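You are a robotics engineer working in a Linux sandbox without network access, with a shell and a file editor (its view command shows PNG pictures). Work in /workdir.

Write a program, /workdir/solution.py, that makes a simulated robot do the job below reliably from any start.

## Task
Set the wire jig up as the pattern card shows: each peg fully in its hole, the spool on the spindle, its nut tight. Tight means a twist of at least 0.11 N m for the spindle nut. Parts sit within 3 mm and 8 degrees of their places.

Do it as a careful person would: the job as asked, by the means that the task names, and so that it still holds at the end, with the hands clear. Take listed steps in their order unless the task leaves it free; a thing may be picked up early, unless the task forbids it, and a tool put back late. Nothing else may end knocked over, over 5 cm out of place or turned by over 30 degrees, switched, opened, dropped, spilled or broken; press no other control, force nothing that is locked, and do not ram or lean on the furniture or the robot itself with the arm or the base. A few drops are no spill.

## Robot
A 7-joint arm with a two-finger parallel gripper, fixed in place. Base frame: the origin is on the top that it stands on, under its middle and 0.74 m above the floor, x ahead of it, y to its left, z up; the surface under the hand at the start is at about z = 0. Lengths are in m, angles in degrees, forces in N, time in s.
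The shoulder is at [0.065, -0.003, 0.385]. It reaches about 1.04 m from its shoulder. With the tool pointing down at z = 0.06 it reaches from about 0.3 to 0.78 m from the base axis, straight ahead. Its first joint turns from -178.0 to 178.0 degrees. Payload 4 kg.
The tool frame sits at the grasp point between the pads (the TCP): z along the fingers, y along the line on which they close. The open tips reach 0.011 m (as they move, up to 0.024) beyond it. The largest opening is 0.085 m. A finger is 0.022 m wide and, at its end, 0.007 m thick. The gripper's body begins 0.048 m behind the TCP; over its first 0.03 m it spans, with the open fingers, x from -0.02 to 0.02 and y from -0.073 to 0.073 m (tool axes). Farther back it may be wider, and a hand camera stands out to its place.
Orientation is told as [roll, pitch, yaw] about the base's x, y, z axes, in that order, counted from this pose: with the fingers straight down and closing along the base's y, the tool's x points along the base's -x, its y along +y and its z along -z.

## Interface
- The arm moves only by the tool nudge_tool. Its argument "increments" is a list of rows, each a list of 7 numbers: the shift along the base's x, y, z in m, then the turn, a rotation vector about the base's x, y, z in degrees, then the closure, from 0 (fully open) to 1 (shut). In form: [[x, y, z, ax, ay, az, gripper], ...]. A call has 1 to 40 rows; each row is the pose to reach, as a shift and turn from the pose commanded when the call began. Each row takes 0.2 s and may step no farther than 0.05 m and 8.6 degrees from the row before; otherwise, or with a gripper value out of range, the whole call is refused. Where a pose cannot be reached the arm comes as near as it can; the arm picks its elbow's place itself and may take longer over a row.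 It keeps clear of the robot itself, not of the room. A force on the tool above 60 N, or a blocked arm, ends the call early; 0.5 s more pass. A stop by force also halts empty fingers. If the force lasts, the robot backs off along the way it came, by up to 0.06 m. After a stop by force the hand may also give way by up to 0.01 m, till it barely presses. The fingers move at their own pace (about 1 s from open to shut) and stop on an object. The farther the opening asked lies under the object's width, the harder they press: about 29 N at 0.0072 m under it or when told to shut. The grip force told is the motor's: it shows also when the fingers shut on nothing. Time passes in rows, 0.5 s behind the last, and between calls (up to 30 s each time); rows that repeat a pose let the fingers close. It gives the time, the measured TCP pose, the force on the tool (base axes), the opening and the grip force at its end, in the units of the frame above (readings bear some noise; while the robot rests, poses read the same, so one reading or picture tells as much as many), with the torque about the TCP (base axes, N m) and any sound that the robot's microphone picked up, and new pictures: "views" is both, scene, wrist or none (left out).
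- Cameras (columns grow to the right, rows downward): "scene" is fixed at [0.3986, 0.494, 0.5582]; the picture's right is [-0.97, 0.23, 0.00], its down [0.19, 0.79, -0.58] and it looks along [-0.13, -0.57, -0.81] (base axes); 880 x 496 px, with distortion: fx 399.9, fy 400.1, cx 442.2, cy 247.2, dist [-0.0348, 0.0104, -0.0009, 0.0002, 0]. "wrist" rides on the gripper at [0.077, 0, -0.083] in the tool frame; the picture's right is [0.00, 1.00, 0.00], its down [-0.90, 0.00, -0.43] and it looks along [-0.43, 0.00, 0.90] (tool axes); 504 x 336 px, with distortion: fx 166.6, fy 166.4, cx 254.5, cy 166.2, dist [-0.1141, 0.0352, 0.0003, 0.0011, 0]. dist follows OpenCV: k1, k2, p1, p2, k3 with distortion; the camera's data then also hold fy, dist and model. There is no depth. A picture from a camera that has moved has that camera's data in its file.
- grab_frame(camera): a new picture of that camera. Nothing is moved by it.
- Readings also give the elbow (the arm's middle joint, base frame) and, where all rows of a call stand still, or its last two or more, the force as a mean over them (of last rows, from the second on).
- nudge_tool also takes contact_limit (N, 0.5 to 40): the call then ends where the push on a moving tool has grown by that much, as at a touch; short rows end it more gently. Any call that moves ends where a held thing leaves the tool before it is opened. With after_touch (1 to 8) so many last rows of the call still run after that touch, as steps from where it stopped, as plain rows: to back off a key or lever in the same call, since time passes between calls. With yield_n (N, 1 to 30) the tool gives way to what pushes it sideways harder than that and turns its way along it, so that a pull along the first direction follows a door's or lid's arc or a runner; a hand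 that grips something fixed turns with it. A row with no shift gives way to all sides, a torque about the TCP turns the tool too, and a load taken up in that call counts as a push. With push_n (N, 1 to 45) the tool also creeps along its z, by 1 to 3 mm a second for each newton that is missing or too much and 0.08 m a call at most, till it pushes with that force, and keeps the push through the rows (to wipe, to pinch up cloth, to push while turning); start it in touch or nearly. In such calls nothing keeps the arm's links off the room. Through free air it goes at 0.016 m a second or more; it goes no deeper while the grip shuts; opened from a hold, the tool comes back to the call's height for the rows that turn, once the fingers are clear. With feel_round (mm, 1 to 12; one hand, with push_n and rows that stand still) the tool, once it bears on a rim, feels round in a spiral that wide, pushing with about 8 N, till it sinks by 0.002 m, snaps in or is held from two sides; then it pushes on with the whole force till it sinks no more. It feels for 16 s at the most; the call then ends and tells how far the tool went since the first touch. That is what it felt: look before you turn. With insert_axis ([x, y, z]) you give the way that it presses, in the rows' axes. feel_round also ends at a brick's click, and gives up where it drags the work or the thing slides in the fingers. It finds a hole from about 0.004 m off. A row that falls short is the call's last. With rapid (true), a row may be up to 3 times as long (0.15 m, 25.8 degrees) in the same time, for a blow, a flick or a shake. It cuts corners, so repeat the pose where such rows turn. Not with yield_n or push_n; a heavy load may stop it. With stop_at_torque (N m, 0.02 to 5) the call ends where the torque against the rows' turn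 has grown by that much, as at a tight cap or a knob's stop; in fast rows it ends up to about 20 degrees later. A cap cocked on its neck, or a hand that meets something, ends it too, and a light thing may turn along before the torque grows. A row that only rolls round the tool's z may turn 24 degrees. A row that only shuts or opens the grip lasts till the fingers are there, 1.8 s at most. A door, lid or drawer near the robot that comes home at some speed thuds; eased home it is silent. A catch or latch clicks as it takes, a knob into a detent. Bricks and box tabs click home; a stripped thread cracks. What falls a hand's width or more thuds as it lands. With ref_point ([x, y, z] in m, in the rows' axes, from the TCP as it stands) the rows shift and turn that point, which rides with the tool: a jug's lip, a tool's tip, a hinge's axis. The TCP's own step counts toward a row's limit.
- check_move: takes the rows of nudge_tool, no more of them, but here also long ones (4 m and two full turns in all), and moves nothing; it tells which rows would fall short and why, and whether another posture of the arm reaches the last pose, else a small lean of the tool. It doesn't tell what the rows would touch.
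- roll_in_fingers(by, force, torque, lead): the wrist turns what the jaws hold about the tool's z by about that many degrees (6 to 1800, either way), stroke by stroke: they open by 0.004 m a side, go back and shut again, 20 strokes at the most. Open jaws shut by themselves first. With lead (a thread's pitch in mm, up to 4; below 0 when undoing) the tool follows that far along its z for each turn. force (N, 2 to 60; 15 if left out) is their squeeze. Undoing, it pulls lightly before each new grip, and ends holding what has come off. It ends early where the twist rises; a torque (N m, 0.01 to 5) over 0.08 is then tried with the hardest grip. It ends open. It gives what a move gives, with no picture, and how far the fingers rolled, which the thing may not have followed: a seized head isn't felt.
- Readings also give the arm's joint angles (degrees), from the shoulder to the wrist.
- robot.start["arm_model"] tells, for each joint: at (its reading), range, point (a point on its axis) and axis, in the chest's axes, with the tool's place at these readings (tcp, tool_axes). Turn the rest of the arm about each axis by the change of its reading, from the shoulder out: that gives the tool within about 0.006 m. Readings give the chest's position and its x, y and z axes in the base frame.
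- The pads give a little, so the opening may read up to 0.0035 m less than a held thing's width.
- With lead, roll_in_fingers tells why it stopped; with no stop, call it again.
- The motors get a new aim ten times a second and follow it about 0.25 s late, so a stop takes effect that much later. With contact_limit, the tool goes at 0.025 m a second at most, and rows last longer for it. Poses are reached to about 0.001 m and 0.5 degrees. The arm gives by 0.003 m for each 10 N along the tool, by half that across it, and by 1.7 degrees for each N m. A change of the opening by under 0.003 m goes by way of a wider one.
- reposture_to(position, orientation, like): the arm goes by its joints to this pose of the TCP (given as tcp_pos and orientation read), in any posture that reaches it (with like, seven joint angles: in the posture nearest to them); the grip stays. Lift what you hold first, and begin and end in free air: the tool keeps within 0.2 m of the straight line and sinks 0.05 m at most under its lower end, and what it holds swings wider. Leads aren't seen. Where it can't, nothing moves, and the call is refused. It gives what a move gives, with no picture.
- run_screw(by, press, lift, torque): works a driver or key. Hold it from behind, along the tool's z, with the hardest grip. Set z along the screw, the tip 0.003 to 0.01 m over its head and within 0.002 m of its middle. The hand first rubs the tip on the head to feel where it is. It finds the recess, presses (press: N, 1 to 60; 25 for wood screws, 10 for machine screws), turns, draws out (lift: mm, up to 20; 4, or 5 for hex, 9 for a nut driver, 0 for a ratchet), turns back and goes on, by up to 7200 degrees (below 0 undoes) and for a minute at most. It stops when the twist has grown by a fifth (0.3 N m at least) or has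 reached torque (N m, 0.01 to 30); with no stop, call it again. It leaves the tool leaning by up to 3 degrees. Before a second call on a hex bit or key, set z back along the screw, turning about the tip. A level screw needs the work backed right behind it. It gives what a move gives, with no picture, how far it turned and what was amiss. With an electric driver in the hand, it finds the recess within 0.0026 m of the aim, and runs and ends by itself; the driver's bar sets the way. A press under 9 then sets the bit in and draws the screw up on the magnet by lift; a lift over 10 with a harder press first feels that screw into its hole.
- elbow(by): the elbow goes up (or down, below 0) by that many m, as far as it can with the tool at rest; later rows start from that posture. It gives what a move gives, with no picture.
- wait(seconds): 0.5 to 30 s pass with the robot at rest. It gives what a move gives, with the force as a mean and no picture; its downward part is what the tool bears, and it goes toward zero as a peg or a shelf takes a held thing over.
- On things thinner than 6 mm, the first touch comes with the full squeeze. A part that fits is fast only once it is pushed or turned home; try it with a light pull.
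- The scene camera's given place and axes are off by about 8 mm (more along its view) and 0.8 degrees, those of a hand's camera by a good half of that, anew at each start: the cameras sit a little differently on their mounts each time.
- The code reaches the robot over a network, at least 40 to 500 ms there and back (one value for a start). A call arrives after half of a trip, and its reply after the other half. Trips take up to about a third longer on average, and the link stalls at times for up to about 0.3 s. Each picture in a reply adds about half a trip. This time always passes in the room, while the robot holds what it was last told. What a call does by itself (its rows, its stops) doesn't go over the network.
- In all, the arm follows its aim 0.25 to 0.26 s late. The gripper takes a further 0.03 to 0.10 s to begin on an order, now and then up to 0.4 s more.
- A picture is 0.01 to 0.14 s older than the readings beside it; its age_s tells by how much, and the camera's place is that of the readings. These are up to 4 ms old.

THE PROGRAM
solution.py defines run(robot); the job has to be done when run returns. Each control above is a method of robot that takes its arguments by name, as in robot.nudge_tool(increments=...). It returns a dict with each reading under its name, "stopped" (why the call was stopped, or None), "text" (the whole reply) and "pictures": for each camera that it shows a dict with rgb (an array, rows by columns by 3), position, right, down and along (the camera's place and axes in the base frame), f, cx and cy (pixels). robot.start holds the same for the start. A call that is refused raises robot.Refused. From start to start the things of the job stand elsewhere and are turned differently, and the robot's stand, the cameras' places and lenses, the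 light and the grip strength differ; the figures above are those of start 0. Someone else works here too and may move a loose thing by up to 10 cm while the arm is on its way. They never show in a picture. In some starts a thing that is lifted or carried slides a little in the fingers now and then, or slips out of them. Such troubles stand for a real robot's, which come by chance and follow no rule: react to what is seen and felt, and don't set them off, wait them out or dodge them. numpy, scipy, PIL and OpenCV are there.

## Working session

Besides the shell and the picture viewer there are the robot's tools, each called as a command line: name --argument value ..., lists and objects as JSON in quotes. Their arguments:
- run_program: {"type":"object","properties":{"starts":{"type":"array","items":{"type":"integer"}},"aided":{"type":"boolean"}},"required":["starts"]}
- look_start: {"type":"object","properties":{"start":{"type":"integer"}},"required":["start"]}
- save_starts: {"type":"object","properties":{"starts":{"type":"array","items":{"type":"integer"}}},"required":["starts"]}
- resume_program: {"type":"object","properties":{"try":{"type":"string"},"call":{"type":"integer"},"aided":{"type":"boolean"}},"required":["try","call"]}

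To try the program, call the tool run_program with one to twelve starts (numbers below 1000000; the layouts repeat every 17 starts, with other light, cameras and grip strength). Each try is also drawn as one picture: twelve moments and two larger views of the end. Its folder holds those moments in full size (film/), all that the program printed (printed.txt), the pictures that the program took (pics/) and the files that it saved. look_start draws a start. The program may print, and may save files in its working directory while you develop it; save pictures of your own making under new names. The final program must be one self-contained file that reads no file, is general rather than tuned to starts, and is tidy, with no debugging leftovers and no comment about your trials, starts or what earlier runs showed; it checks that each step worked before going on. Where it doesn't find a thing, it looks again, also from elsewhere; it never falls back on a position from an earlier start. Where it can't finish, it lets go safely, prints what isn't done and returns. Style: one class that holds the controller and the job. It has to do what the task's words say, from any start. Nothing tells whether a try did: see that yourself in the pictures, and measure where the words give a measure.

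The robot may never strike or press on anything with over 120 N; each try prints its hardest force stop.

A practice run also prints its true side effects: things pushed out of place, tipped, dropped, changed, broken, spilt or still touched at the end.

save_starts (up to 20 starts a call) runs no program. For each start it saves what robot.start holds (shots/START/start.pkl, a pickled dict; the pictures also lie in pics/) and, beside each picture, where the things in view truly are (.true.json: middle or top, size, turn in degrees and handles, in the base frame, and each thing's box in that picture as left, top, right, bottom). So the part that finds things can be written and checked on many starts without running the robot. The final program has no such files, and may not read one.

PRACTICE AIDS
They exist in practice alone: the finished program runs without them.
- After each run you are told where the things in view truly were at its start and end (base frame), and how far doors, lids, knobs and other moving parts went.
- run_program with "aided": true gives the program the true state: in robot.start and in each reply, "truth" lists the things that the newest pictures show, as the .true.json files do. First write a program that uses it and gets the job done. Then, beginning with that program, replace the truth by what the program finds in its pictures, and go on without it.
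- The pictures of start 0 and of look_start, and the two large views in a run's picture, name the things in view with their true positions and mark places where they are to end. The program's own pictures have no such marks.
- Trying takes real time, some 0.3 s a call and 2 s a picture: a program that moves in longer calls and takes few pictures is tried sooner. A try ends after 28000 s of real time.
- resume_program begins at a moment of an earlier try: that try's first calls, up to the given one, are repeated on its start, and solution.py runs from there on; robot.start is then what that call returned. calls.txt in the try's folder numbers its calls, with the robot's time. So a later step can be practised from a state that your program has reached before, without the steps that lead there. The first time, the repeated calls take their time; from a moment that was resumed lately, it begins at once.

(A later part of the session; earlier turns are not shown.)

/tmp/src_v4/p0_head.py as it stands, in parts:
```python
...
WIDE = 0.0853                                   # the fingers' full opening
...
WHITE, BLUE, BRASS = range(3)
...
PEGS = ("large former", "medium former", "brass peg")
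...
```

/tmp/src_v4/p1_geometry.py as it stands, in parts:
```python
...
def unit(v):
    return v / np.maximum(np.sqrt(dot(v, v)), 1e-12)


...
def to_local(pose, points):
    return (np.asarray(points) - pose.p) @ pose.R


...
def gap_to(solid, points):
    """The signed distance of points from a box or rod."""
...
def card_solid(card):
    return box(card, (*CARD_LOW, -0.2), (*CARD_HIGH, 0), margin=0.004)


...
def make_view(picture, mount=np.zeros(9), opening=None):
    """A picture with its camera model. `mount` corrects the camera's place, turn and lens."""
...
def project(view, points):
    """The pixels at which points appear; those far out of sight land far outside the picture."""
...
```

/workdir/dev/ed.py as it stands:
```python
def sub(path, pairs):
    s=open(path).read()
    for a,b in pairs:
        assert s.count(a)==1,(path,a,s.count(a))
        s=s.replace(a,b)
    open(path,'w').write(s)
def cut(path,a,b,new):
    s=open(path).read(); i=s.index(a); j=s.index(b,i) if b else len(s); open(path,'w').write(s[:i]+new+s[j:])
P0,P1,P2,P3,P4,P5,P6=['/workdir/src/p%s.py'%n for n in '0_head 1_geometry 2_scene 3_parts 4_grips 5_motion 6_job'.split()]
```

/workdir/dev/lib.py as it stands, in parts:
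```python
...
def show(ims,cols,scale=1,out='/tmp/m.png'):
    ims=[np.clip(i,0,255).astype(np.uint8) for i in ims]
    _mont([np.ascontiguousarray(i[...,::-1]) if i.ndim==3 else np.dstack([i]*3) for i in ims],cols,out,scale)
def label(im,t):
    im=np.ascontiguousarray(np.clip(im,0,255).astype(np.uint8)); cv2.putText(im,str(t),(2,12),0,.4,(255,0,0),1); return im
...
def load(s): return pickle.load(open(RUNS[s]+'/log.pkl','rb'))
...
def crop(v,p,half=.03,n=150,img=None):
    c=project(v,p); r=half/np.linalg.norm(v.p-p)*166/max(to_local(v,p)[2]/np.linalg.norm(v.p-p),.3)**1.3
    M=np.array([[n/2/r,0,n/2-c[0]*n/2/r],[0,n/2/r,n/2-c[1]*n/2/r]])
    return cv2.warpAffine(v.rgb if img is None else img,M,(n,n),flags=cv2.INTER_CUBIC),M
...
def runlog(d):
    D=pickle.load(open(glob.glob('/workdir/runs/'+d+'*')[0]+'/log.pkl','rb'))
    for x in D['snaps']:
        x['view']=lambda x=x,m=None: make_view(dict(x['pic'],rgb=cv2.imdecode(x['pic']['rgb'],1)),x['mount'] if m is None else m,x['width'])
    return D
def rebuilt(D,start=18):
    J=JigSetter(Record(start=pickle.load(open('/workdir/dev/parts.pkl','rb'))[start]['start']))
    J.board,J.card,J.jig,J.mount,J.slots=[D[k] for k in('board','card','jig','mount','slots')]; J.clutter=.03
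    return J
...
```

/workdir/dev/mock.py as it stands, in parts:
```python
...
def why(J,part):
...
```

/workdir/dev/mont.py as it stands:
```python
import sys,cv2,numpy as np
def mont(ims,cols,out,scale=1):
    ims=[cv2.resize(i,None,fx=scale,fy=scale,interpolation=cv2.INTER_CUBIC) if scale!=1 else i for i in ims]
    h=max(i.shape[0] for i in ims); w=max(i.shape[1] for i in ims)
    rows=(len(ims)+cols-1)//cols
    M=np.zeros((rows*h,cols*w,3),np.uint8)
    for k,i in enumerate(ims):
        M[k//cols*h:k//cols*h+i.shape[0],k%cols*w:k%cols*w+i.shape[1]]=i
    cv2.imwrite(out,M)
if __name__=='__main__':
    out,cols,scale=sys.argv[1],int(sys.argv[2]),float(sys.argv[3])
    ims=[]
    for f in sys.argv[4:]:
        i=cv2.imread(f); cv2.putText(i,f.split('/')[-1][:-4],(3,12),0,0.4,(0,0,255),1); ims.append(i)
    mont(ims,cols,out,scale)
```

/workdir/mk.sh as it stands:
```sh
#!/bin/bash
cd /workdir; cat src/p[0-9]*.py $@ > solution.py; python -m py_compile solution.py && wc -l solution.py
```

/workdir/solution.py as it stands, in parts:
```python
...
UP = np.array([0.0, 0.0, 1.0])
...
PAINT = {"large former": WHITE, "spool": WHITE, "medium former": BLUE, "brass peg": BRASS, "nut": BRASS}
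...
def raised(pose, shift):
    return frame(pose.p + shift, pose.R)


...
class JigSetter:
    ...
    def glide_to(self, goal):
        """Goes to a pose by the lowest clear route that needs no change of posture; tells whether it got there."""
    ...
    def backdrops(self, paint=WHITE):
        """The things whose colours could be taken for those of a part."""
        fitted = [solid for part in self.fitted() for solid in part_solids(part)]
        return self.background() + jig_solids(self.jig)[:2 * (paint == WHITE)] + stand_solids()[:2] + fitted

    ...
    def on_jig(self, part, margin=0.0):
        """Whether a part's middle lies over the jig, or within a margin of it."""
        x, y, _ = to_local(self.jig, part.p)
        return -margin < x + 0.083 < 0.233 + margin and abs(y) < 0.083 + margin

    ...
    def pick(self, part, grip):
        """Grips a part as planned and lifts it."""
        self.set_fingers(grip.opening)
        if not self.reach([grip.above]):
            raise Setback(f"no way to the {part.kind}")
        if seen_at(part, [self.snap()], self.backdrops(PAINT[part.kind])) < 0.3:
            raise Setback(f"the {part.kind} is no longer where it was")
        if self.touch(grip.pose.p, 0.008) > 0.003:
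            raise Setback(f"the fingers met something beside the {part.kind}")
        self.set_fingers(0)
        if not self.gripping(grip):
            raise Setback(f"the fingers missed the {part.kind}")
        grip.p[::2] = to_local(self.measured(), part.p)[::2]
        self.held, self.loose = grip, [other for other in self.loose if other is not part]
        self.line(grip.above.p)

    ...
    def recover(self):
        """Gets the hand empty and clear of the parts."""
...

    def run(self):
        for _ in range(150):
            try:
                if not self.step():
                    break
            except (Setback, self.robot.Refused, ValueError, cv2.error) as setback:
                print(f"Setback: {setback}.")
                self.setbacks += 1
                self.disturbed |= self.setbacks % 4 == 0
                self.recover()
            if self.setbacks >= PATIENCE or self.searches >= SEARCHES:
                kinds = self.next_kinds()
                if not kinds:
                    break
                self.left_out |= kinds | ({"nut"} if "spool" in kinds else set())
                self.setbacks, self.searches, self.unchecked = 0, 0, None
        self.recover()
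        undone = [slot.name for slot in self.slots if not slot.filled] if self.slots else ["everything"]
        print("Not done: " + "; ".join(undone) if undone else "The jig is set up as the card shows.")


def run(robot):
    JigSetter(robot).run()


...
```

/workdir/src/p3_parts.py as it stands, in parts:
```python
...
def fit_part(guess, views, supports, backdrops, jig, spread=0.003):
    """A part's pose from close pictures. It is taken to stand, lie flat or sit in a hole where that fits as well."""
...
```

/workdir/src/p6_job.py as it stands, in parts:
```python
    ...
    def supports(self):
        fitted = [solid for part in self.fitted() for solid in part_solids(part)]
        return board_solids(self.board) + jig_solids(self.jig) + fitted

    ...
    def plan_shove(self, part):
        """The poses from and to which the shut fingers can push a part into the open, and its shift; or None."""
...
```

```bash
cd /workdir && cat > /tmp/e2.py <<'E'
exec(open('dev/ed.py').read())
sub(P6,[('''self.backdrops(PAINT[part.kind])) < 0.3:
''','''self.backdrops(PAINT[part.kind])) < (0.18 if self.on_jig(part) else 0.3):
'''),
('''        self.recover()
        undone =''','''        self.recover()
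        self.glide_to(raised(self.aim, UP * 0.1))
        undone ='''),
('''    def run(self):
''','''    def run(self):
        """Works through the job, leaves the hand clear of the jig and prints what is not done."""
''')])
E
python /tmp/e2.py; awk 'length>120 {print FILENAME":"FNR": "length}' src/*.py; ./mk.sh; timeout 300 python dev/mock.py 152 153 2>&1 | tail -3 | cut -c1-200; grep -n "open(\|pickle\|truth\|import " solution.py; cp solution.py /tmp/final_v1.py
```

```text
1831 solution.py
OK  152 L11 44s spindle r 0.43 reps 1 b0>0 b180>135* b90>-55 m0>-30 b0>-10 l34>0 l0>-10 m0>0 b0>0 b0>-20 s0>0 n0>10 arc90
7:from contextlib import suppress
8:from functools import lru_cache, partial
9:from itertools import chain, islice, product, takewhile
10:from types import SimpleNamespace as Record
12:import cv2
13:import numpy as np
14:from scipy import ndimage
15:from scipy.optimize import least_squares
16:from scipy.spatial.transform import Rotation
```

run_program --starts '[187,191,194,197,202,195,189,198,200,192,196,201]' --aided false

```text
start 187: the program ran to its end; ended at 962 s after 460 calls; force stops 0; side effects: none; picture: runs/020_start187/film.png
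truly, at the start (base frame, m): wire jig middle [0.454, 0.12, 0.035], turned -135.0 degrees; large former middle [0.351, 0.217, 0.016], turned -10.0 degrees; large former middle [0.691, 0.192, 0.016], turned -115.0 degrees; medium former middle [0.465, 0.322, 0.016], turned 102.0 degrees; medium former middle [0.723, 0.33, 0.016], turned -92.0 degrees; brass peg middle [0.493, 0.343, 0.016], turned 151.0 degrees; brass peg middle [0.675, 0.319, 0.03], turned -6.0 degrees; brass peg middle [0.419, 0.252, 0.016], turned -59.0 degrees; brass peg middle [0.742, 0.224, 0.016], turned 157.0 degrees; brass peg middle [0.555, 0.374, 0.016], turned 168.0 degrees; copper spool middle [0.23, 0.098, 0.011], turned -115.0 degrees; spindle nut middle [0.323, 0.152, 0.007], turned -47.0 degrees
truly, at the end (base frame, m): wire jig middle [0.454, 0.121, 0.035], turned -135.0 degrees; large former middle [0.52, 0.158, 0.039], turned -25.0 degrees; large former middle [0.464, 0.102, 0.039], turned -49.0 degrees; medium former middle [0.478, 0.201, 0.039], turned 87.0 degrees; medium former middle [0.422, 0.145, 0.039], turned -90.0 degrees; brass peg middle [0.492, 0.13, 0.039], turned 46.0 degrees; brass peg middle [0.464, 0.158, 0.039], turned -70.0 degrees; brass peg middle [0.436, 0.187, 0.039], turned -75.0 degrees; brass peg middle [0.535, 0.115, 0.039], turned 127.0 degrees; brass peg middle [0.506, 0.088, 0.039], turned 168.0 degrees; copper spool middle [0.411, 0.049, 0.033], turned -70.0 degrees; spindle nut middle [0.411, 0.049, 0.053], turned -56.0 degrees; jig parts board middle [0.478, 0.144, 0.013], turned -135.0 degrees; jig pattern card middle [0.635, -0.016, 0.133], turned -137.0 degrees
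The jig is set up as the card shows.

start 191: the program ran to its end; ended at 992 s after 451 calls; force stops 0; side effects: none; picture: runs/020_start191/film.png
truly, at the start (base frame, m): wire jig middle [0.49, 0.156, 0.035], turned -135.0 degrees; large former middle [0.698, 0.248, 0.028], turned -150.0 degrees; large former middle [0.745, 0.409, 0.016], turned 59.0 degrees; medium former middle [0.648, 0.271, 0.028], turned -92.0 degrees; medium former middle [0.678, 0.471, 0.016], turned -128.0 degrees; brass peg middle [0.611, 0.39, 0.028], turned -64.0 degrees; brass peg middle [0.371, 0.213, 0.016], turned 139.0 degrees; brass peg middle [0.662, 0.437, 0.028], turned -80.0 degrees; brass peg middle [0.523, 0.314, 0.028], turned 144.0 degrees; brass peg middle [0.51, 0.346, 0.016], turned -3.0 degrees; copper spool middle [0.368, -0.072, 0.023], turned 168.0 degrees; spindle nut middle [0.356, 0.063, 0.019], turned 28.0 degrees
truly, at the end (base frame, m): wire jig middle [0.49, 0.157, 0.035], turned -135.0 degrees; large former middle [0.5, 0.138, 0.039], turned -119.0 degrees; large former middle [0.556, 0.194, 0.039], turned 46.0 degrees; medium former middle [0.457, 0.18, 0.039], turned -92.0 degrees; medium former middle [0.514, 0.237, 0.039], turned -143.0 degrees; brass peg middle [0.542, 0.124, 0.039], turned -79.0 degrees; brass peg middle [0.57, 0.152, 0.039], turned 124.0 degrees; brass peg middle [0.528, 0.166, 0.039], turned -95.0 degrees; brass peg middle [0.499, 0.194, 0.039], turned 129.0 degrees; brass peg middle [0.472, 0.223, 0.039], turned -19.0 degrees; copper spool middle [0.446, 0.085, 0.033], turned 107.0 degrees; spindle nut middle [0.446, 0.085, 0.053], turned 34.0 degrees; jig parts board middle [0.513, 0.18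, 0.013], turned -135.0 degrees; jig pattern card middle [0.675, -0.035, 0.133], turned -125.0 degrees
The jig is set up as the card shows.

start 194: the program ran to its end; ended at 1054 s after 464 calls; force stops 0; side effects: none; picture: runs/020_start194/film.png
truly, at the start (base frame, m): wire jig middle [0.644, 0.236, 0.035], turned 0.0 degrees; large former middle [0.508, 0.1, 0.016], turned -31.0 degrees; large former middle [0.415, 0.118, 0.016], turned 126.0 degrees; medium former middle [0.354, 0.325, 0.028], turned 0.0 degrees; medium former middle [0.488, 0.198, 0.03], turned 65.0 degrees; brass peg middle [0.37, 0.116, 0.006], turned 15.0 degrees; brass peg middle [0.335, 0.371, 0.016], turned 156.0 degrees; brass peg middle [0.368, 0.096, 0.016], turned 121.0 degrees; brass peg middle [0.328, 0.107, 0.016], turned 4.0 degrees; brass peg middle [0.721, 0.105, 0.016], turned -111.0 degrees; copper spool middle [0.868, 0.202, 0.023], turned -56.0 degrees; spindle nut middle [0.569, 0.109, 0.007], turned 171.0 degrees
truly, at the end (base frame, m): wire jig middle [0.644, 0.236, 0.035], turned 0.0 degrees; large former middle [0.571, 0.256, 0.039], turned 30.0 degrees; large former middle [0.651, 0.256, 0.039], turned 170.0 degrees; medium former middle [0.57, 0.196, 0.039], turned -30.0 degrees; medium former middle [0.651, 0.196, 0.039], turned 64.0 degrees; brass peg middle [0.591, 0.296, 0.039], turned 124.0 degrees; brass peg middle [0.611, 0.256, 0.039], turned 126.0 degrees; brass peg middle [0.631, 0.296, 0.039], turned -129.0 degrees; brass peg middle [0.611, 0.176, 0.039], turned 4.0 degrees; brass peg middle [0.611, 0.216, 0.039], turned -96.0 degrees; copper spool middle [0.726, 0.256, 0.033], turned -57.0 degrees; spindle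 nut middle [0.726, 0.256, 0.053], turned -168.0 degrees; jig parts board middle [0.61, 0.236, 0.013], turned 0.0 degrees; jig pattern card middle [0.609, 0.478, 0.133], turned -9.0 degrees
The jig is set up as the card shows.

start 197: the program ran to its end; ended at 1047 s after 479 calls; force stops 0; side effects: none; picture: runs/020_start197/film.png
truly, at the start (base frame, m): wire jig middle [0.384, 0.191, 0.035], turned -135.0 degrees; large former middle [0.704, 0.346, 0.016], turned -81.0 degrees; large former middle [0.424, 0.449, 0.016], turned -91.0 degrees; medium former middle [0.661, 0.462, 0.016], turned 96.0 degrees; medium former middle [0.4, 0.388, 0.016], turned 5.0 degrees; brass peg middle [0.592, 0.438, 0.028], turned 20.0 degrees; brass peg middle [0.55, 0.405, 0.028], turned 138.0 degrees; brass peg middle [0.555, 0.496, 0.016], turned -142.0 degrees; brass peg middle [0.64, 0.295, 0.016], turned -36.0 degrees; brass peg middle [0.596, 0.49, 0.016], turned -76.0 degrees; copper spool middle [0.225, 0.225, 0.011], turned 16.0 degrees; spindle nut middle [0.204, -0.033, 0.007], turned 20.0 degrees
truly, at the end (base frame, m): wire jig middle [0.384, 0.192, 0.035], turned -135.0 degrees; large former middle [0.393, 0.173, 0.039], turned -80.0 degrees; large former middle [0.451, 0.23, 0.039], turned -175.0 degrees; medium former middle [0.351, 0.216, 0.039], turned 95.0 degrees; medium former middle [0.408, 0.272, 0.039], turned -10.0 degrees; brass peg middle [0.366, 0.258, 0.039], turned 19.0 degrees; brass peg middle [0.436, 0.159, 0.039], turned 123.0 degrees; brass peg middle [0.422, 0.202, 0.039], turned -142.0 degrees; brass peg middle [0.394, 0.23, 0.039], turned -34.0 degrees; brass peg middle [0.464, 0.187, 0.039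], turned -106.0 degrees; copper spool middle [0.341, 0.121, 0.033], turned -53.0 degrees; spindle nut middle [0.341, 0.12, 0.053], turned 67.0 degrees; jig parts board middle [0.408, 0.215, 0.013], turned -135.0 degrees; jig pattern card middle [0.585, -0.001, 0.133], turned -136.0 degrees
The jig is set up as the card shows.

start 202: the program ran to its end; ended at 1311 s after 520 calls; force stops 0; side effects: none; picture: runs/020_start202/film.png
truly, at the start (base frame, m): wire jig middle [0.378, 0.173, 0.035], turned 128.0 degrees; large former middle [0.748, 0.348, 0.016], turned 174.0 degrees; large former middle [0.704, 0.381, 0.016], turned -166.0 degrees; medium former middle [0.646, 0.433, 0.016], turned -117.0 degrees; medium former middle [0.679, 0.125, 0.016], turned 165.0 degrees; brass peg middle [0.524, 0.354, 0.016], turned -112.0 degrees; brass peg middle [0.588, 0.228, 0.028], turned -19.0 degrees; brass peg middle [0.47, 0.291, 0.016], turned -1.0 degrees; brass peg middle [0.582, 0.195, 0.03], turned -53.0 degrees; brass peg middle [0.435, 0.282, 0.016], turned 80.0 degrees; copper spool middle [0.271, -0.101, 0.011], turned -72.0 degrees; spindle nut middle [0.568, 0.115, 0.019], turned -16.0 degrees; jig pattern card middle [0.65, -0.072, 0.133], turned -134.0 degrees; jig parts board middle [0.478, 0.144, 0.013], turned -135.0 degrees
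truly, at the end (base frame, m): wire jig middle [0.379, 0.173, 0.035], turned 128.0 degrees; large former middle [0.408, 0.103, 0.039], turned 166.0 degrees; large former middle [0.359, 0.165, 0.039], turned -116.0 degrees; medium former middle [0.455, 0.139, 0.039], turned -139.0 degrees; medium former middle [0.407, 0.202, 0.039], turned 68.0 degrees; brass peg middle [0.384, 0.134, 0.039], turned -134.0 degrees; brass peg middle [0.364, 0.093, 0.039], turned -25.0 degrees; brass peg middle [0.447, 0.183, 0.039], turned -8.0 degrees; brass peg middle [0.34, 0.125, 0.039], turned -63.0 degrees; brass peg middle [0.415, 0.158, 0.039], turned 73.0 degrees; copper spool middle [0.314, 0.225, 0.033], turned -4.0 degrees; spindle nut middle [0.313, 0.225, 0.053], turned 13.0 degrees; jig parts board middle [0.479, 0.144, 0.013], turned -135.0 degrees; jig pattern card middle [0.65, -0.072, 0.133], turned -134.0 degrees
Setback: the fingers missed the large former.
The jig is set up as the card shows.

start 195: the program ran to its end; ended at 1181 s after 575 calls; force stops 0; side effects: none; picture: runs/020_start195/film.png
truly, at the start (base frame, m): wire jig middle [0.347, -0.017, 0.033], turned -163.0 degrees; large former middle [0.514, 0.014, 0.016], turned -75.0 degrees; large former middle [0.783, -0.206, 0.016], turned -58.0 degrees; medium former middle [0.42, -0.188, 0.028], turned -138.0 degrees; medium former middle [0.689, -0.229, 0.028], turned 109.0 degrees; brass peg middle [0.749, -0.255, 0.016], turned 89.0 degrees; brass peg middle [0.618, -0.25, 0.006], turned 63.0 degrees; brass peg middle [0.69, -0.161, 0.021], turned 148.0 degrees; brass peg middle [0.57, -0.15, 0.03], turned -52.0 degrees; brass peg middle [0.511, -0.246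, 0.016], turned -64.0 degrees; copper spool middle [0.314, -0.2, 0.023], turned 75.0 degrees; spindle nut middle [0.195, -0.253, 0.012], turned -4.0 degrees
truly, at the end (base frame, m): wire jig middle [0.347, -0.016, 0.033], turned -163.0 degrees; large former middle [0.423, -0.013, 0.036], turned -73.0 degrees; large former middle [0.347, -0.036, 0.038], turned -92.0 degrees; medium former middle [0.405, 0.044, 0.031], turned -106.0 degrees; medium former middle [0.329, 0.02, 0.033], turned 111.0 degrees; brass peg middle [0.362, 0.051, 0.031], turned 122.0 degrees; brass peg middle [0.417, -0.057, 0.04], turned -112.0 degrees; brass peg middle [0.378, -0.068, 0.041], turned -99.0 degrees; brass peg middle [0.374, 0.014, 0.034], turned -35.0 degrees; brass peg middle [0.385, -0.024, 0.037], turned 14.0 degrees; copper spool middle [0.276, -0.06, 0.035], turned 77.0 degrees; spindle nut middle [0.276, -0.058, 0.054], turned -47.0 degrees; jig parts board middle [0.44, -0.136, 0.013], turned -180.0 degrees; jig pattern card middle [0.417, -0.373, 0.133], turned -178.0 degrees
The jig is set up as the card shows.

start 189: the program ran to its end; ended at 1541 s after 670 calls; force stops 0; side effects: none; picture: runs/020_start189/film.png
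truly, at the start (base frame, m): wire jig middle [0.402, 0.102, 0.035], turned 53.0 degrees; large former middle [0.597, 0.303, 0.026], turned 93.0 degrees; large former middle [0.621, 0.4, 0.016], turned 38.0 degrees; medium former middle [0.484, 0.351, 0.016], turned 44.0 degrees; medium former middle [0.697, 0.274, 0.013], turned 75.0 degrees; brass peg middle [0.663, 0.298, 0.028], turned 135.0 degrees; brass peg middle [0.55, 0.041, 0.006], turned 54.0 degrees; brass peg middle [0.433, -0.057, 0.016], turned 166.0 degrees; brass peg middle [0.723, 0.219, 0.016], turned 30.0 degrees; brass peg middle [0.569, 0.406, 0.016], turned -154.0 degrees; copper spool middle [0.333, -0.09, 0.023], turned -162.0 degrees; spindle nut middle [0.225, -0.021, 0.019], turned -150.0 degrees; jig parts board middle [0.443, 0.109, 0.013], turned -135.0 degrees; jig pattern card middle [0.667, -0.046, 0.133], turned -135.0 degrees
truly, at the end (base frame, m): wire jig middle [0.402, 0.098, 0.035], turned 53.0 degrees; large former middle [0.39, 0.115, 0.039], turned 83.0 degrees; large former middle [0.342, 0.051, 0.039], turned -18.0 degrees; medium former middle [0.389, 0.015, 0.039], turned 7.0 degrees; medium former middle [0.438, 0.079, 0.039], turned -147.0 degrees; brass peg middle [0.322, 0.091, 0.039], turned 113.0 degrees; brass peg middle [0.43, 0.035, 0.039], turned -23.0 degrees; brass peg middle [0.398, 0.058, 0.039], turned -168.0 degrees; brass peg middle [0.346, 0.123, 0.039], turned 38.0 degrees; brass peg middle [0.366, 0.083, 0.039], turned -55.0 degrees; copper spool middle [0.435, 0.174, 0.033], turned -124.0 degrees; spindle nut middle [0.435, 0.175, 0.053], turned -108.0 degrees; jig parts board middle [0.443, 0.107, 0.013], turned -135.0 degrees; jig pattern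 card middle [0.667, -0.046, 0.133], turned -135.0 degrees
Setback: the brass peg left the fingers.
Setback: the large former left the fingers.
Setback: the nut left the fingers.
The jig is set up as the card shows.

start 198: the program ran to its end; ended at 1210 s after 589 calls; force stops 0; side effects: none; picture: runs/020_start198/film.png
truly, at the start (base frame, m): wire jig middle [0.469, 0.206, 0.035], turned -111.0 degrees; large former middle [0.752, 0.316, 0.016], turned 38.0 degrees; large former middle [0.697, 0.253, 0.028], turned 33.0 degrees; medium former middle [0.772, -0.01, 0.01], turned 40.0 degrees; medium former middle [0.839, 0.198, 0.01], turned 89.0 degrees; brass peg middle [0.627, 0.049, 0.016], turned -93.0 degrees; brass peg middle [0.631, 0.139, 0.021], turned -178.0 degrees; brass peg middle [0.635, 0.315, 0.016], turned 35.0 degrees; brass peg middle [0.658, 0.202, 0.03], turned 136.0 degrees; brass peg middle [0.782, 0.044, 0.006], turned 5.0 degrees; copper spool middle [0.267, 0.088, 0.023], turned -97.0 degrees; spindle nut middle [0.238, 0.2, 0.019], turned -59.0 degrees; jig pattern card middle [0.491, -0.075, 0.133], turned -179.0 degrees; jig parts board middle [0.49, 0.164, 0.013], turned -180.0 degrees
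truly, at the end (base frame, m): wire jig middle [0.469, 0.206, 0.035], turned -111.0 degrees; large former middle [0.513, 0.267, 0.039], turned 47.0 degrees; large former middle [0.485, 0.193, 0.039], turned 42.0 degrees; medium former middle [0.457, 0.289, 0.039], turned 18.0 degrees; medium former middle [0.429, 0.214, 0.039], turned -56.0 degrees; brass peg middle [0.529, 0.197, 0.039], turned -69.0 degrees; brass peg middle [0.462, 0.244, 0.039], turned -144.0 degrees; brass peg middle [0.424, 0.258, 0.039], turned 45.0 degrees; brass peg middle [0.544, 0.235, 0.039], turned 144.0 degrees; brass peg middle [0.499, 0.23, 0.039], turned 50.0 degrees; copper spool middle [0.458, 0.122, 0.033], turned -161.0 degrees; spindle nut middle [0.458, 0.122, 0.053], turned -75.0 degrees; jig parts board middle [0.49, 0.164, 0.013], turned 180.0 degrees; jig pattern card middle [0.491, -0.075, 0.133], turned -179.0 degrees
The jig is set up as the card shows.

start 200: the program ran to its end; ended at 1116 s after 505 calls; force stops 0; side effects: none; picture: runs/020_start200/film.png
truly, at the start (base frame, m): wire jig middle [0.419, 0.227, 0.035], turned -135.0 degrees; large former middle [0.617, 0.329, 0.03], turned -109.0 degrees; large former middle [0.534, 0.436, 0.03], turned 166.0 degrees; medium former middle [0.547, 0.388, 0.023], turned 85.0 degrees; medium former middle [0.729, 0.408, 0.016], turned 95.0 degrees; brass peg middle [0.534, 0.513, 0.006], turned 44.0 degrees; brass peg middle [0.352, 0.32, 0.016], turned -37.0 degrees; brass peg middle [0.587, 0.512, 0.028], turned -45.0 degrees; brass peg middle [0.402, 0.378, 0.016], turned 11.0 degrees; brass peg middle [0.703, 0.461, 0.016], turned 3.0 degrees; copper spool middle [0.301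, -0.034, 0.02], turned 140.0 degrees; spindle nut middle [0.266, 0.112, 0.019], turned 55.0 degrees; jig parts board middle [0.443, 0.25, 0.013], turned -135.0 degrees; jig pattern card middle [0.638, 0.05, 0.133], turned -146.0 degrees
truly, at the end (base frame, m): wire jig middle [0.419, 0.227, 0.035], turned -135.0 degrees; large former middle [0.428, 0.208, 0.039], turned 150.0 degrees; large former middle [0.485, 0.265, 0.039], turned 150.0 degrees; medium former middle [0.443, 0.308, 0.039], turned 100.0 degrees; medium former middle [0.386, 0.251, 0.039], turned 11.0 degrees; brass peg middle [0.471, 0.194, 0.039], turned 87.0 degrees; brass peg middle [0.499, 0.222, 0.039], turned -51.0 degrees; brass peg middle [0.457, 0.237, 0.039], turned -61.0 degrees; brass peg middle [0.4, 0.294, 0.039], turned 11.0 degrees; brass peg middle [0.429, 0.265, 0.039], turned 1.0 degrees; copper spool middle [0.376, 0.155, 0.033], turned 136.0 degrees; spindle nut middle [0.375, 0.156, 0.053], turned 59.0 degrees; jig parts board middle [0.443, 0.251, 0.013], turned -135.0 degrees; jig pattern card middle [0.638, 0.05, 0.133], turned -146.0 degrees
Setback: the medium former is no longer where it was.
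The jig is set up as the card shows.

start 192: the program ran to its end; ended at 1724 s after 749 calls; force stops 0; side effects: none; picture: runs/020_start192/film.png
truly, at the start (base frame, m): wire jig middle [0.49, 0.156, 0.035], turned -135.0 degrees; large former middle [0.73, 0.428, 0.016], turned -54.0 degrees; large former middle [0.706, 0.341, 0.025], turned 72.0 degrees; medium former middle [0.57, 0.45, 0.016], turned 76.0 degrees; medium former middle [0.414, 0.276, 0.016], turned -40.0 degrees; brass peg middle [0.664, 0.474, 0.016], turned 118.0 degrees; brass peg middle [0.627, 0.212, 0.03], turned -179.0 degrees; brass peg middle [0.788, 0.293, 0.006], turned 45.0 degrees; brass peg middle [0.675, 0.182, 0.016], turned 175.0 degrees; brass peg middle [0.61, 0.432, 0.016], turned 109.0 degrees; copper spool middle [0.349, -0.014, 0.023], turned 179.0 degrees; spindle nut middle [0.33, 0.197, 0.007], turned 146.0 degrees; jig parts board middle [0.513, 0.18, 0.013], turned -135.0 degrees
truly, at the end (base frame, m): wire jig middle [0.489, 0.155, 0.035], turned -135.0 degrees; large former middle [0.555, 0.193, 0.039], turned -128.0 degrees; large former middle [0.498, 0.136, 0.039], turned 19.0 degrees; medium former middle [0.456, 0.179, 0.039], turned 62.0 degrees; medium former middle [0.512, 0.235, 0.039], turned -56.0 degrees; brass peg middle [0.569, 0.15, 0.039], turned 102.0 degrees; brass peg middle [0.47, 0.221, 0.039], turned -138.0 degrees; brass peg middle [0.768, 0.197, 0.006], turned 175.0 degrees; brass peg middle [0.498, 0.192, 0.039], turned 174.0 degrees; brass peg middle [0.527, 0.164, 0.039], turned 93.0 degrees; copper spool middle [0.445, 0.083, 0.033], turned -167.0 degrees; spindle nut middle [0.445, 0.083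, 0.053], turned 123.0 degrees; jig parts board middle [0.513, 0.179, 0.013], turned -135.0 degrees; jig pattern card middle [0.684, -0.036, 0.133], turned -127.0 degrees
Setback: the fingers missed the brass peg.
Setback: no grip was found on the brass peg.
Setback: no grip was found on the brass peg.
Setback: no grip was found on the brass peg.
Setback: no grip was found on the brass peg.
Setback: no grip was found on the brass peg.
Setback: no grip was found on the brass peg.
Setback: no grip was found on the brass peg.
Setback: no grip was found on the brass peg.
Setback: no grip was found on the brass peg.
Setback: no grip was found on the brass peg.
Setback: no grip was found on the brass peg.
Setback: no grip was found on the brass peg.
Setback: no grip was found on the brass peg.
Setback: no grip was found on the brass peg.
Not done: brass peg in E1

start 196: the program ran to its end; ended at 1243 s after 530 calls; force stops 0; side effects: none; picture: runs/020_start196/film.png
truly, at the start (base frame, m): wire jig middle [0.398, 0.332, 0.033], turned 78.0 degrees; large former middle [0.463, 0.146, 0.028], turned -50.0 degrees; large former middle [0.359, 0.056, 0.016], turned 140.0 degrees; medium former middle [0.714, 0.328, 0.016], turned -55.0 degrees; medium former middle [0.63, 0.342, 0.016], turned -143.0 degrees; brass peg middle [0.515, 0.173, 0.028], turned -37.0 degrees; brass peg middle [0.741, 0.156, 0.016], turned -155.0 degrees; brass peg middle [0.398, 0.107, 0.016], turned -67.0 degrees; brass peg middle [0.611, 0.248, 0.028], turned 153.0 degrees; brass peg middle [0.77, 0.248, 0.016], turned 138.0 degrees; copper spool middle [0.243, 0.326, 0.019], turned -8.0 degrees; spindle nut middle [0.196, 0.121, 0.019], turned 80.0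 degrees
truly, at the end (base frame, m): wire jig middle [0.397, 0.333, 0.033], turned 78.0 degrees; large former middle [0.379, 0.344, 0.036], turned -47.0 degrees; large former middle [0.363, 0.266, 0.042], turned -66.0 degrees; medium former middle [0.438, 0.332, 0.037], turned -37.0 degrees; medium former middle [0.421, 0.254, 0.043], turned -141.0 degrees; brass peg middle [0.336, 0.333, 0.037], turned -4.0 degrees; brass peg middle [0.328, 0.294, 0.04], turned -122.0 degrees; brass peg middle [0.449, 0.289, 0.04], turned -52.0 degrees; brass peg middle [0.41, 0.297, 0.039], turned 170.0 degrees; brass peg middle [0.371, 0.305, 0.039], turned 96.0 degrees; copper spool middle [0.394, 0.417, 0.025], turned -23.0 degrees; spindle nut middle [0.394, 0.418, 0.044], turned 97.0 degrees; jig parts board middle [0.44, 0.213, 0.013], turned -180.0 degrees; jig pattern card middle [0.414, -0.058, 0.133], turned 180.0 degrees
The jig is set up as the card shows.

start 201: the program ran to its end; ended at 1318 s after 612 calls; force stops 0; side effects: none; picture: runs/020_start201/film.png
truly, at the start (base frame, m): wire jig middle [0.392, 0.313, 0.035], turned 123.0 degrees; large former middle [0.639, 0.393, 0.016], turned -33.0 degrees; large former middle [0.707, 0.095, 0.016], turned 174.0 degrees; medium former middle [0.563, 0.35, 0.016], turned 166.0 degrees; medium former middle [0.731, 0.342, 0.016], turned 83.0 degrees; brass peg middle [0.701, 0.355, 0.016], turned -173.0 degrees; brass peg middle [0.759, 0.198, 0.006], turned 82.0 degrees; brass peg middle [0.52, 0.134, 0.028], turned -178.0 degrees; brass peg middle [0.694, 0.3, 0.028], turned 160.0 degrees; brass peg middle [0.771, 0.249, 0.016], turned -9.0 degrees; copper spool middle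 [0.176, 0.304, 0.023], turned 102.0 degrees; spindle nut middle [0.171, 0.238, 0.019], turned 133.0 degrees; jig parts board middle [0.44, 0.214, 0.013], turned 180.0 degrees; jig pattern card middle [0.393, -0.051, 0.133], turned 178.0 degrees
truly, at the end (base frame, m): wire jig middle [0.39, 0.317, 0.035], turned 122.0 degrees; large former middle [0.412, 0.245, 0.039], turned 111.0 degrees; large former middle [0.369, 0.312, 0.039], turned -154.0 degrees; medium former middle [0.42, 0.344, 0.038], turned 168.0 degrees; medium former middle [0.463, 0.277, 0.039], turned 85.0 degrees; brass peg middle [0.39, 0.278, 0.039], turned 174.0 degrees; brass peg middle [0.368, 0.24, 0.039], turned 26.0 degrees; brass peg middle [0.459, 0.321, 0.039], turned -160.0 degrees; brass peg middle [0.424, 0.3, 0.039], turned 176.0 degrees; brass peg middle [0.346, 0.274, 0.039], turned -31.0 degrees; copper spool middle [0.329, 0.375, 0.033], turned 90.0 degrees; spindle nut middle [0.329, 0.376, 0.053], turned 128.0 degrees; jig parts board middle [0.439, 0.215, 0.013], turned 180.0 degrees; jig pattern card middle [0.393, -0.051, 0.133], turned 178.0 degrees
Setback: the brass peg left the fingers.
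The jig is set up as the card shows.
```

```bash
cd /workdir && ls runs/020_start192/film runs/020_start192/pics | head -30; ls runs/020_start192/pics | wc -l; sed -n 55,75p dev/lib.py; ls runs/*start175 -d
```

```text
runs/020_start192/film:
00_0s.png
01_37s.png
02_102s.png
03_150s.png
04_257s.png
05_360s.png
06_553s.png
07_795s.png
08_1010s.png
09_1198s.png
10_1488s.png
11_1724s.png

runs/020_start192/pics:
000_scene.json
000_scene.png
000_wrist.json
000_wrist.png
008_wrist.json
008_wrist.png
010_wrist.json
010_wrist.png
013_wrist.json
013_wrist.png
017_wrist.json
017_wrist.png
021_wrist.json
021_wrist.png
025_wrist.json
388
def runlog(d):
    D=pickle.load(open(glob.glob('/workdir/runs/'+d+'*')[0]+'/log.pkl','rb'))
    for x in D['snaps']:
        x['view']=lambda x=x,m=None: make_view(dict(x['pic'],rgb=cv2.imdecode(x['pic']['rgb'],1)),x['mount'] if m is None else m,x['width'])
    return D
def rebuilt(D,start=18):
    J=JigSetter(Record(start=pickle.load(open('/workdir/dev/parts.pkl','rb'))[start]['start']))
    J.board,J.card,J.jig,J.mount,J.slots=[D[k] for k in('board','card','jig','mount','slots')]; J.clutter=.03
    return J
_START=None
def scene_of(S):
    global _START
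    import copy
    _START=_START or pickle.load(open('/workdir/dev/parts.pkl','rb'))[18]['start']
    J=JigSetter(Record(start=_START)); x=S['snaps'][-1]
    J.board,J.card,J.slots,J.jig,J.mount,J.clutter=S['env']['board'],S['env']['card'],copy.deepcopy(S['env']['slots']),x['jig'],x['mount'],.03
    for sl,f in zip(J.slots,x['filled']): sl.filled=f
    return J,[make_view(dict(y['pic'],rgb=cv2.imdecode(y['pic']['rgb'],1)),y['mount'],y['width']) for y in S['snaps']]
runs/019_start175
```

View /workdir/runs/020_start192/film.png

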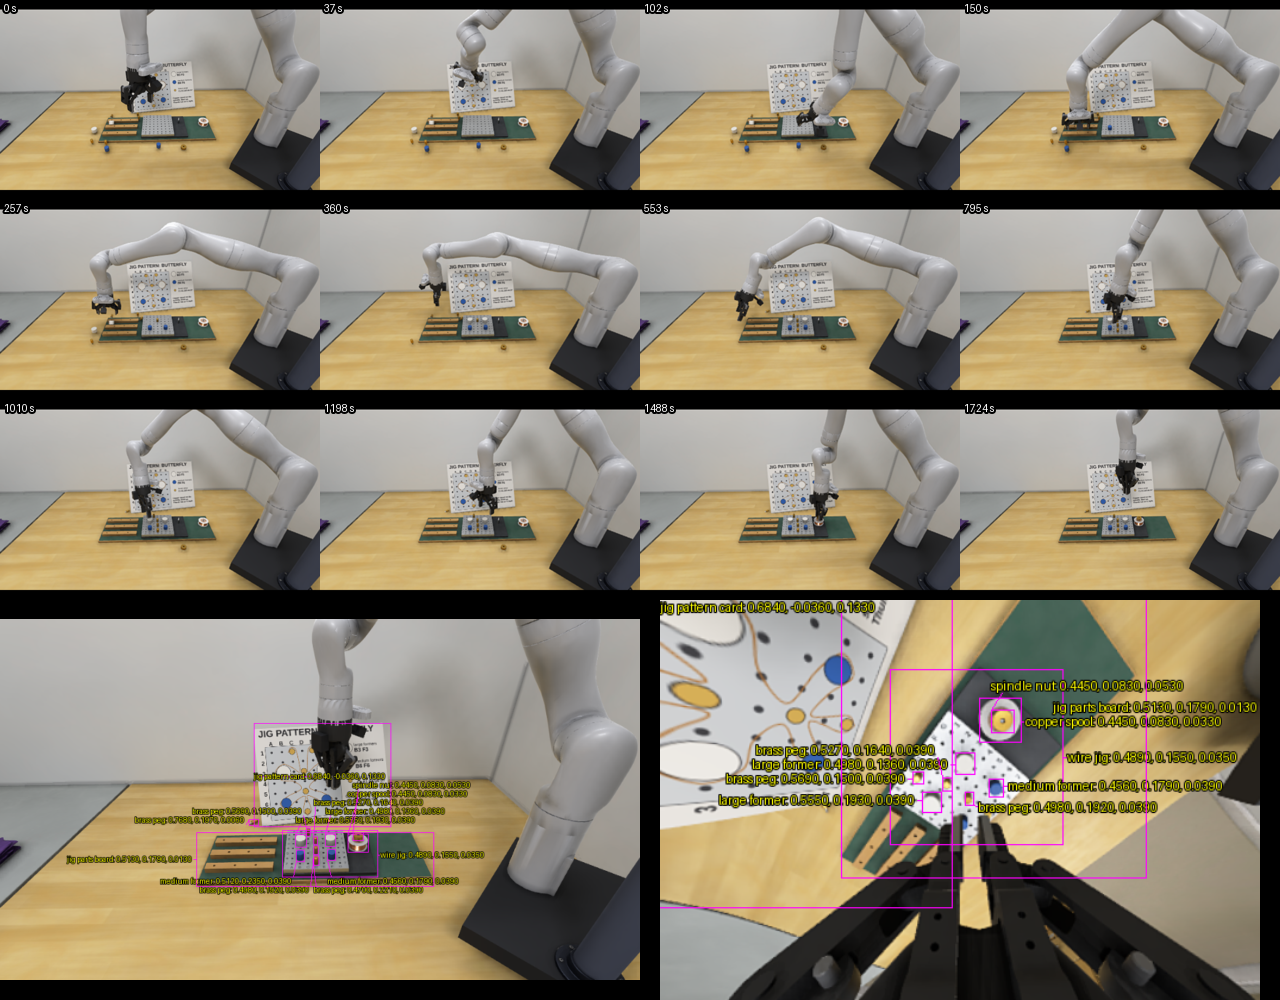

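```bash
cd /workdir && cat > /tmp/v.py <<'E'
exec(open('/workdir/dev/lib.py').read())
import json
from PIL import Image
T=np.array([0.768,0.197,0.006]); c=[]
for f in sorted(glob.glob('runs/020_start192/pics/*wrist.json')):
    j=json.load(open(f)); j['rgb']=np.array(Image.open(f[:-4]+'png').convert('RGB'))
    v=make_view(j); d=np.linalg.norm(v.p-T); px=project(v,T[None])[0]
    if d<.21 and 30<px[0]<470 and 30<px[1]<300: c.append((f[-14:-11],v,d))
print([(a,round(d,2)) for a,v,d in c])
show([label(crop(v,T,.06,300).astype(np.uint8),a) for a,v,d in c[:9]],3)
D=runlog('019_start175'); J=rebuilt(D)
print(to_local(J.card,T),to_local(J.board,T),gap_to(card_solid(J.card),T), np.linalg.norm((T-J.shoulder)[:2]))
E
python /tmp/v.py
```

```text
[('186', np.float64(0.21)), ('209', np.float64(0.16)), ('212', np.float64(0.2)), ('225', np.float64(0.16)), ('230', np.float64(0.18)), ('233', np.float64(0.2)), ('255', np.float64(0.17)), ('358', np.float64(0.13)), ('360', np.float64(0.14)), ('362', np.float64(0.15)), ('368', np.float64(0.14)), ('370', np.float64(0.13)), ('372', np.float64(0.15)), ('378', np.float64(0.13)), ('381', np.float64(0.14)), ('383', np.float64(0.15)), ('389', np.float64(0.14)), ('391', np.float64(0.13)), ('393', np.float64(0.15)), ('436', np.float64(0.13)), ('438', np.float64(0.14)), ('440', np.float64(0.14)), ('447', np.float64(0.14)), ('449', np.float64(0.13)), ('451', np.float64(0.2)), ('457', np.float64(0.13)), ('460', np.float64(0.15)), ('462', np.float64(0.15)), ('468', np.float64(0.15)), ('470', np.float64(0.14)), ('472', np.float64(0.13)), ('518', np.float64(0.13)), ('520', np.float64(0.14)), ('522', np.float64(0.15)), ('529', np.float64(0.15)), ('531', np.float64(0.14)), ('533', np.float64(0.13)), ('540', np.float64(0.13)), ('542', np.float64(0.14)), ('545',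 np.float64(0.15)), ('553', np.float64(0.15)), ('556', np.float64(0.15)), ('558', np.float64(0.13)), ('608', np.float64(0.14)), ('611', np.float64(0.17)), ('615', np.float64(0.15)), ('621', np.float64(0.15)), ('623', np.float64(0.17)), ('625', np.float64(0.14))]Traceback (most recent call last):
  File "/tmp/v.py", line 10, in <module>
    show([label(crop(v,T,.06,300).astype(np.uint8),a) for a,v,d in c[:9]],3)
                ^^^^^^^^^^^^^^^^^^^^^^^^
AttributeError: 'tuple' object has no attribute 'astype'
```

View /tmp/m.png

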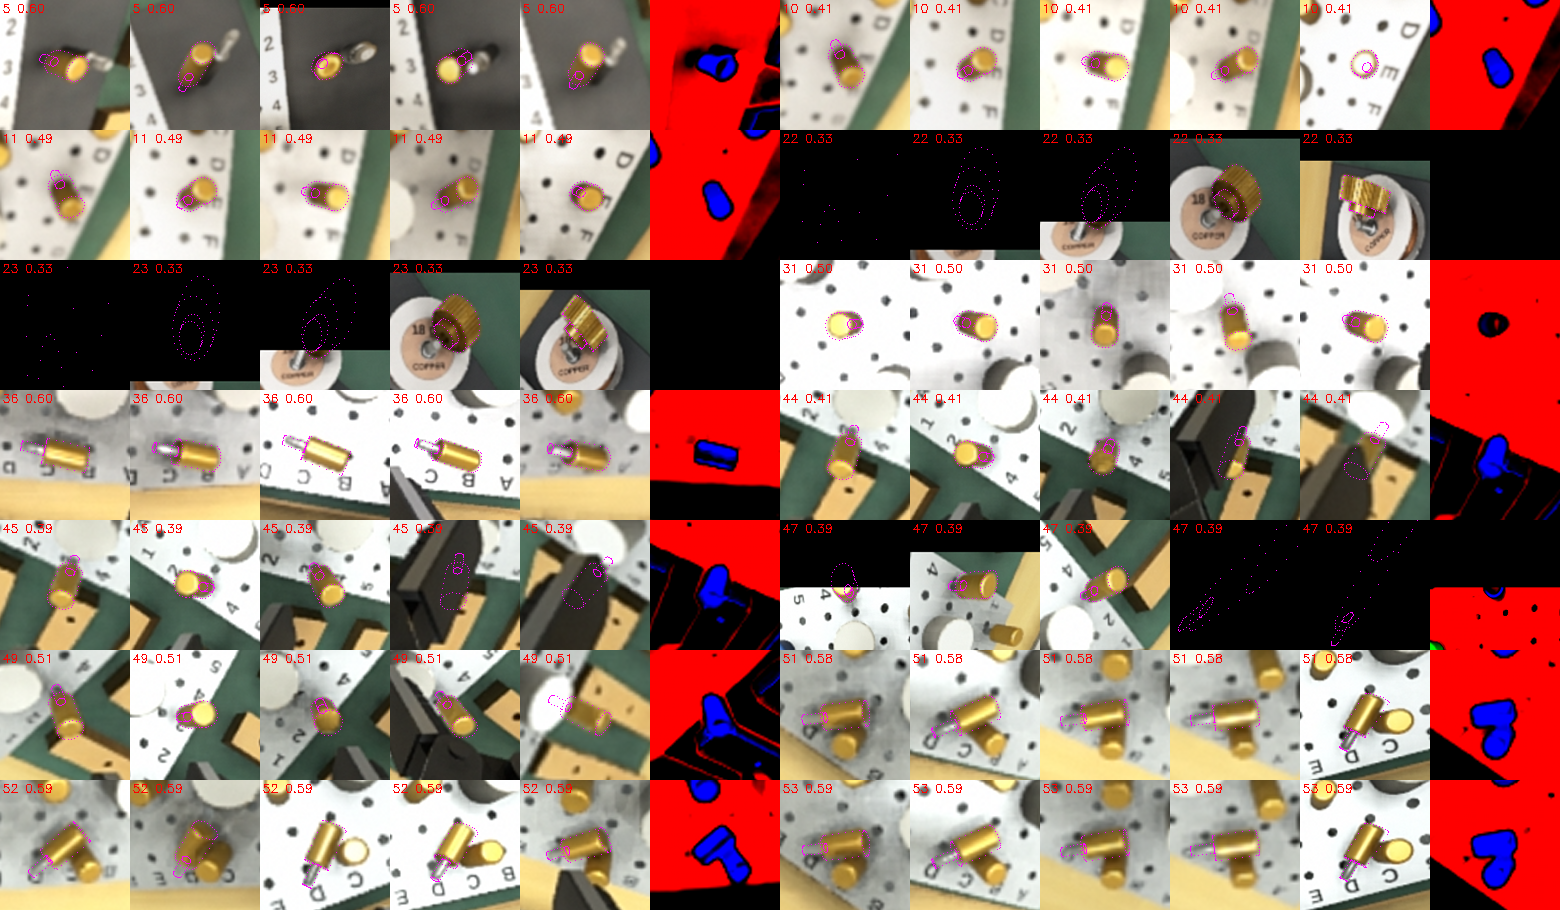

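```bash
cd /workdir && sed -i 's/crop(v,T,.06,300).astype(np.uint8)/np.ascontiguousarray(crop(v,T,.07,300)[0]).astype(np.uint8)/; s/c\[:9\]\],3/c[7:13]],3/; s/^print(\[(a.*//' /tmp/v.py && python /tmp/v.py
```

```text
[-0.171 -0.114 -0.022] [-0.19   0.167  0.006] 0.02730028036830001 0.7348462174795485
```

View /tmp/m.png

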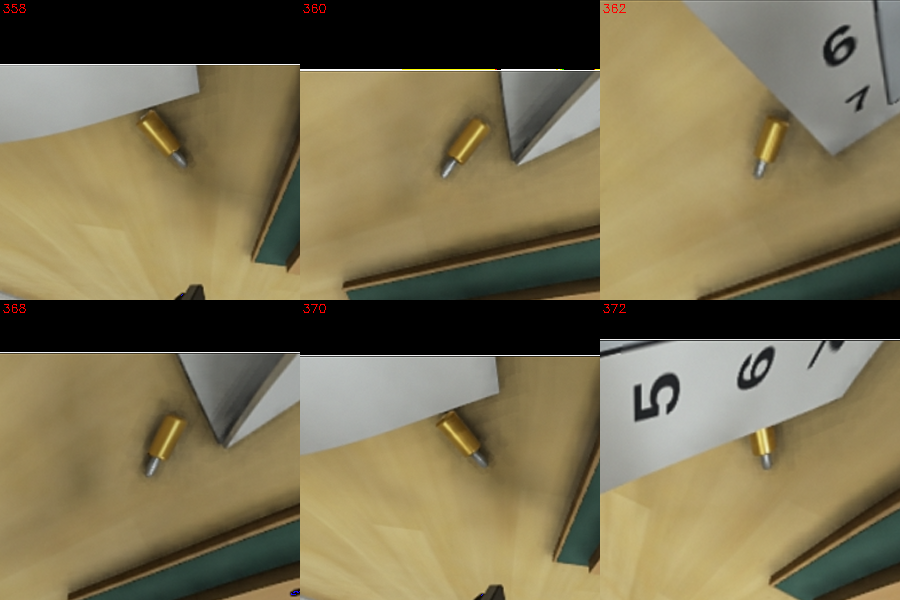

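```bash
cd /workdir && sed -n 121,130p dev/mock.py; cat > /tmp/w.py <<'E'
import sys; sys.argv=sys.argv[:1]
exec(open('/workdir/dev/mock.py').read())
import json
from PIL import Image
D=runlog('019_start175'); J=rebuilt(D)
for s in J.slots: s.filled=s.kind in PEGS and 'E1' not in s.name
vs=[]
for n in (358,360,362):
    j=json.load(open('runs/020_start192/pics/%d_wrist.json'%n)); j['rgb']=np.array(Image.open('runs/020_start192/pics/%d_wrist.png'%n).convert('RGB')); vs.append(make_view(j,np.zeros(9),WIDE))
part=fit_part(Record(kind='brass peg',p=np.array([.768,.197,.006])),vs,J.supports(),J.backdrops(BRASS),J.jig); J.loose=[part]
print(part.score); pickle.dump(part,open('/tmp/part192.pkl','wb'))
why(J,part); t=time.time(); print(J.plan_shove(part),time.time()-t)
E
python /tmp/w.py
```

```text
            n[4]+=1; n[5]+=bool(next(J.placings(g,spot,solids,.003),None))
        print('  ',spot.name,spot.tilt,'lean/posture/place/room/posture/placing',n)
0.5859088646508908
part brass peg [ 0.761  0.19  -0.   ] [ 0.059  0.998 -0.001] board [-0.18   0.167 -0.   ] jig [-0.181  0.168 -0.035] r 0.7261156342215264
 gaps [(array([0.025, 0.334, 0.082]), array([0.21, 0.15, 0.1 ]), np.float64(0.0056))]
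   brass peg in E1 0 lean/posture/place/room/posture/placing [114, 13, 0, 0, 0, 0]
   None 90 lean/posture/place/room/posture/placing [1752, 418, 0, 0, 0, 0]
   None 180 lean/posture/place/room/posture/placing [114, 7, 0, 0, 0, 0]
None 6.977651357650757
```

```bash
cd /workdir && cat > /tmp/w.py <<'E'
import sys; sys.argv=sys.argv[:1]
exec(open('/workdir/dev/mock.py').read())
D=runlog('019_start175'); J=rebuilt(D)
for s in J.slots: s.filled=s.kind in PEGS and 'E1' not in s.name
part=Record(kind='brass peg',p=np.array([.7677,.1915,.006]),axis=unit(np.array([.06,1,0])),margin=.0015,score=1); J.loose=[part]
why(J,part); t=time.time(); print(J.plan_shove(part),time.time()-t)
for lr in (.075,.06,.05,.0):
    LINK_RADIUS=lr; print(lr); why(J,part)
E
python /tmp/w.py | grep -v "^part\|gaps"
```

```text
   brass peg in E1 0 lean/posture/place/room/posture/placing [114, 12, 0, 0, 0, 0]
   None 90 lean/posture/place/room/posture/placing [1752, 398, 18, 0, 0, 0]
   None 180 lean/posture/place/room/posture/placing [114, 7, 0, 0, 0, 0]
None 4.6463587284088135
0.075
   brass peg in E1 0 lean/posture/place/room/posture/placing [114, 12, 0, 0, 0, 0]
   None 90 lean/posture/place/room/posture/placing [1752, 398, 18, 0, 0, 0]
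   None 180 lean/posture/place/room/posture/placing [114, 7, 0, 0, 0, 0]
0.06
   brass peg in E1 0 lean/posture/place/room/posture/placing [114, 17, 0, 0, 0, 0]
   None 90 lean/posture/place/room/posture/placing [1752, 422, 22, 0, 0, 0]
   None 180 lean/posture/place/room/posture/placing [114, 7, 0, 0, 0, 0]
0.05
   brass peg in E1 0 lean/posture/place/room/posture/placing [114, 20, 0, 0, 0, 0]
   None 90 lean/posture/place/room/posture/placing [1752, 441, 24, 0, 0, 0]
   None 180 lean/posture/place/room/posture/placing [114, 7, 0, 0, 0, 0]
0.0
   brass peg in E1 0 lean/posture/place/room/posture/placing [114, 37, 0, 0, 0, 0]
   None 90 lean/posture/place/room/posture/placing [1752, 505, 34, 0, 0, 0]
   None 180 lean/posture/place/room/posture/placing [114, 7, 0, 0, 0, 0]
```

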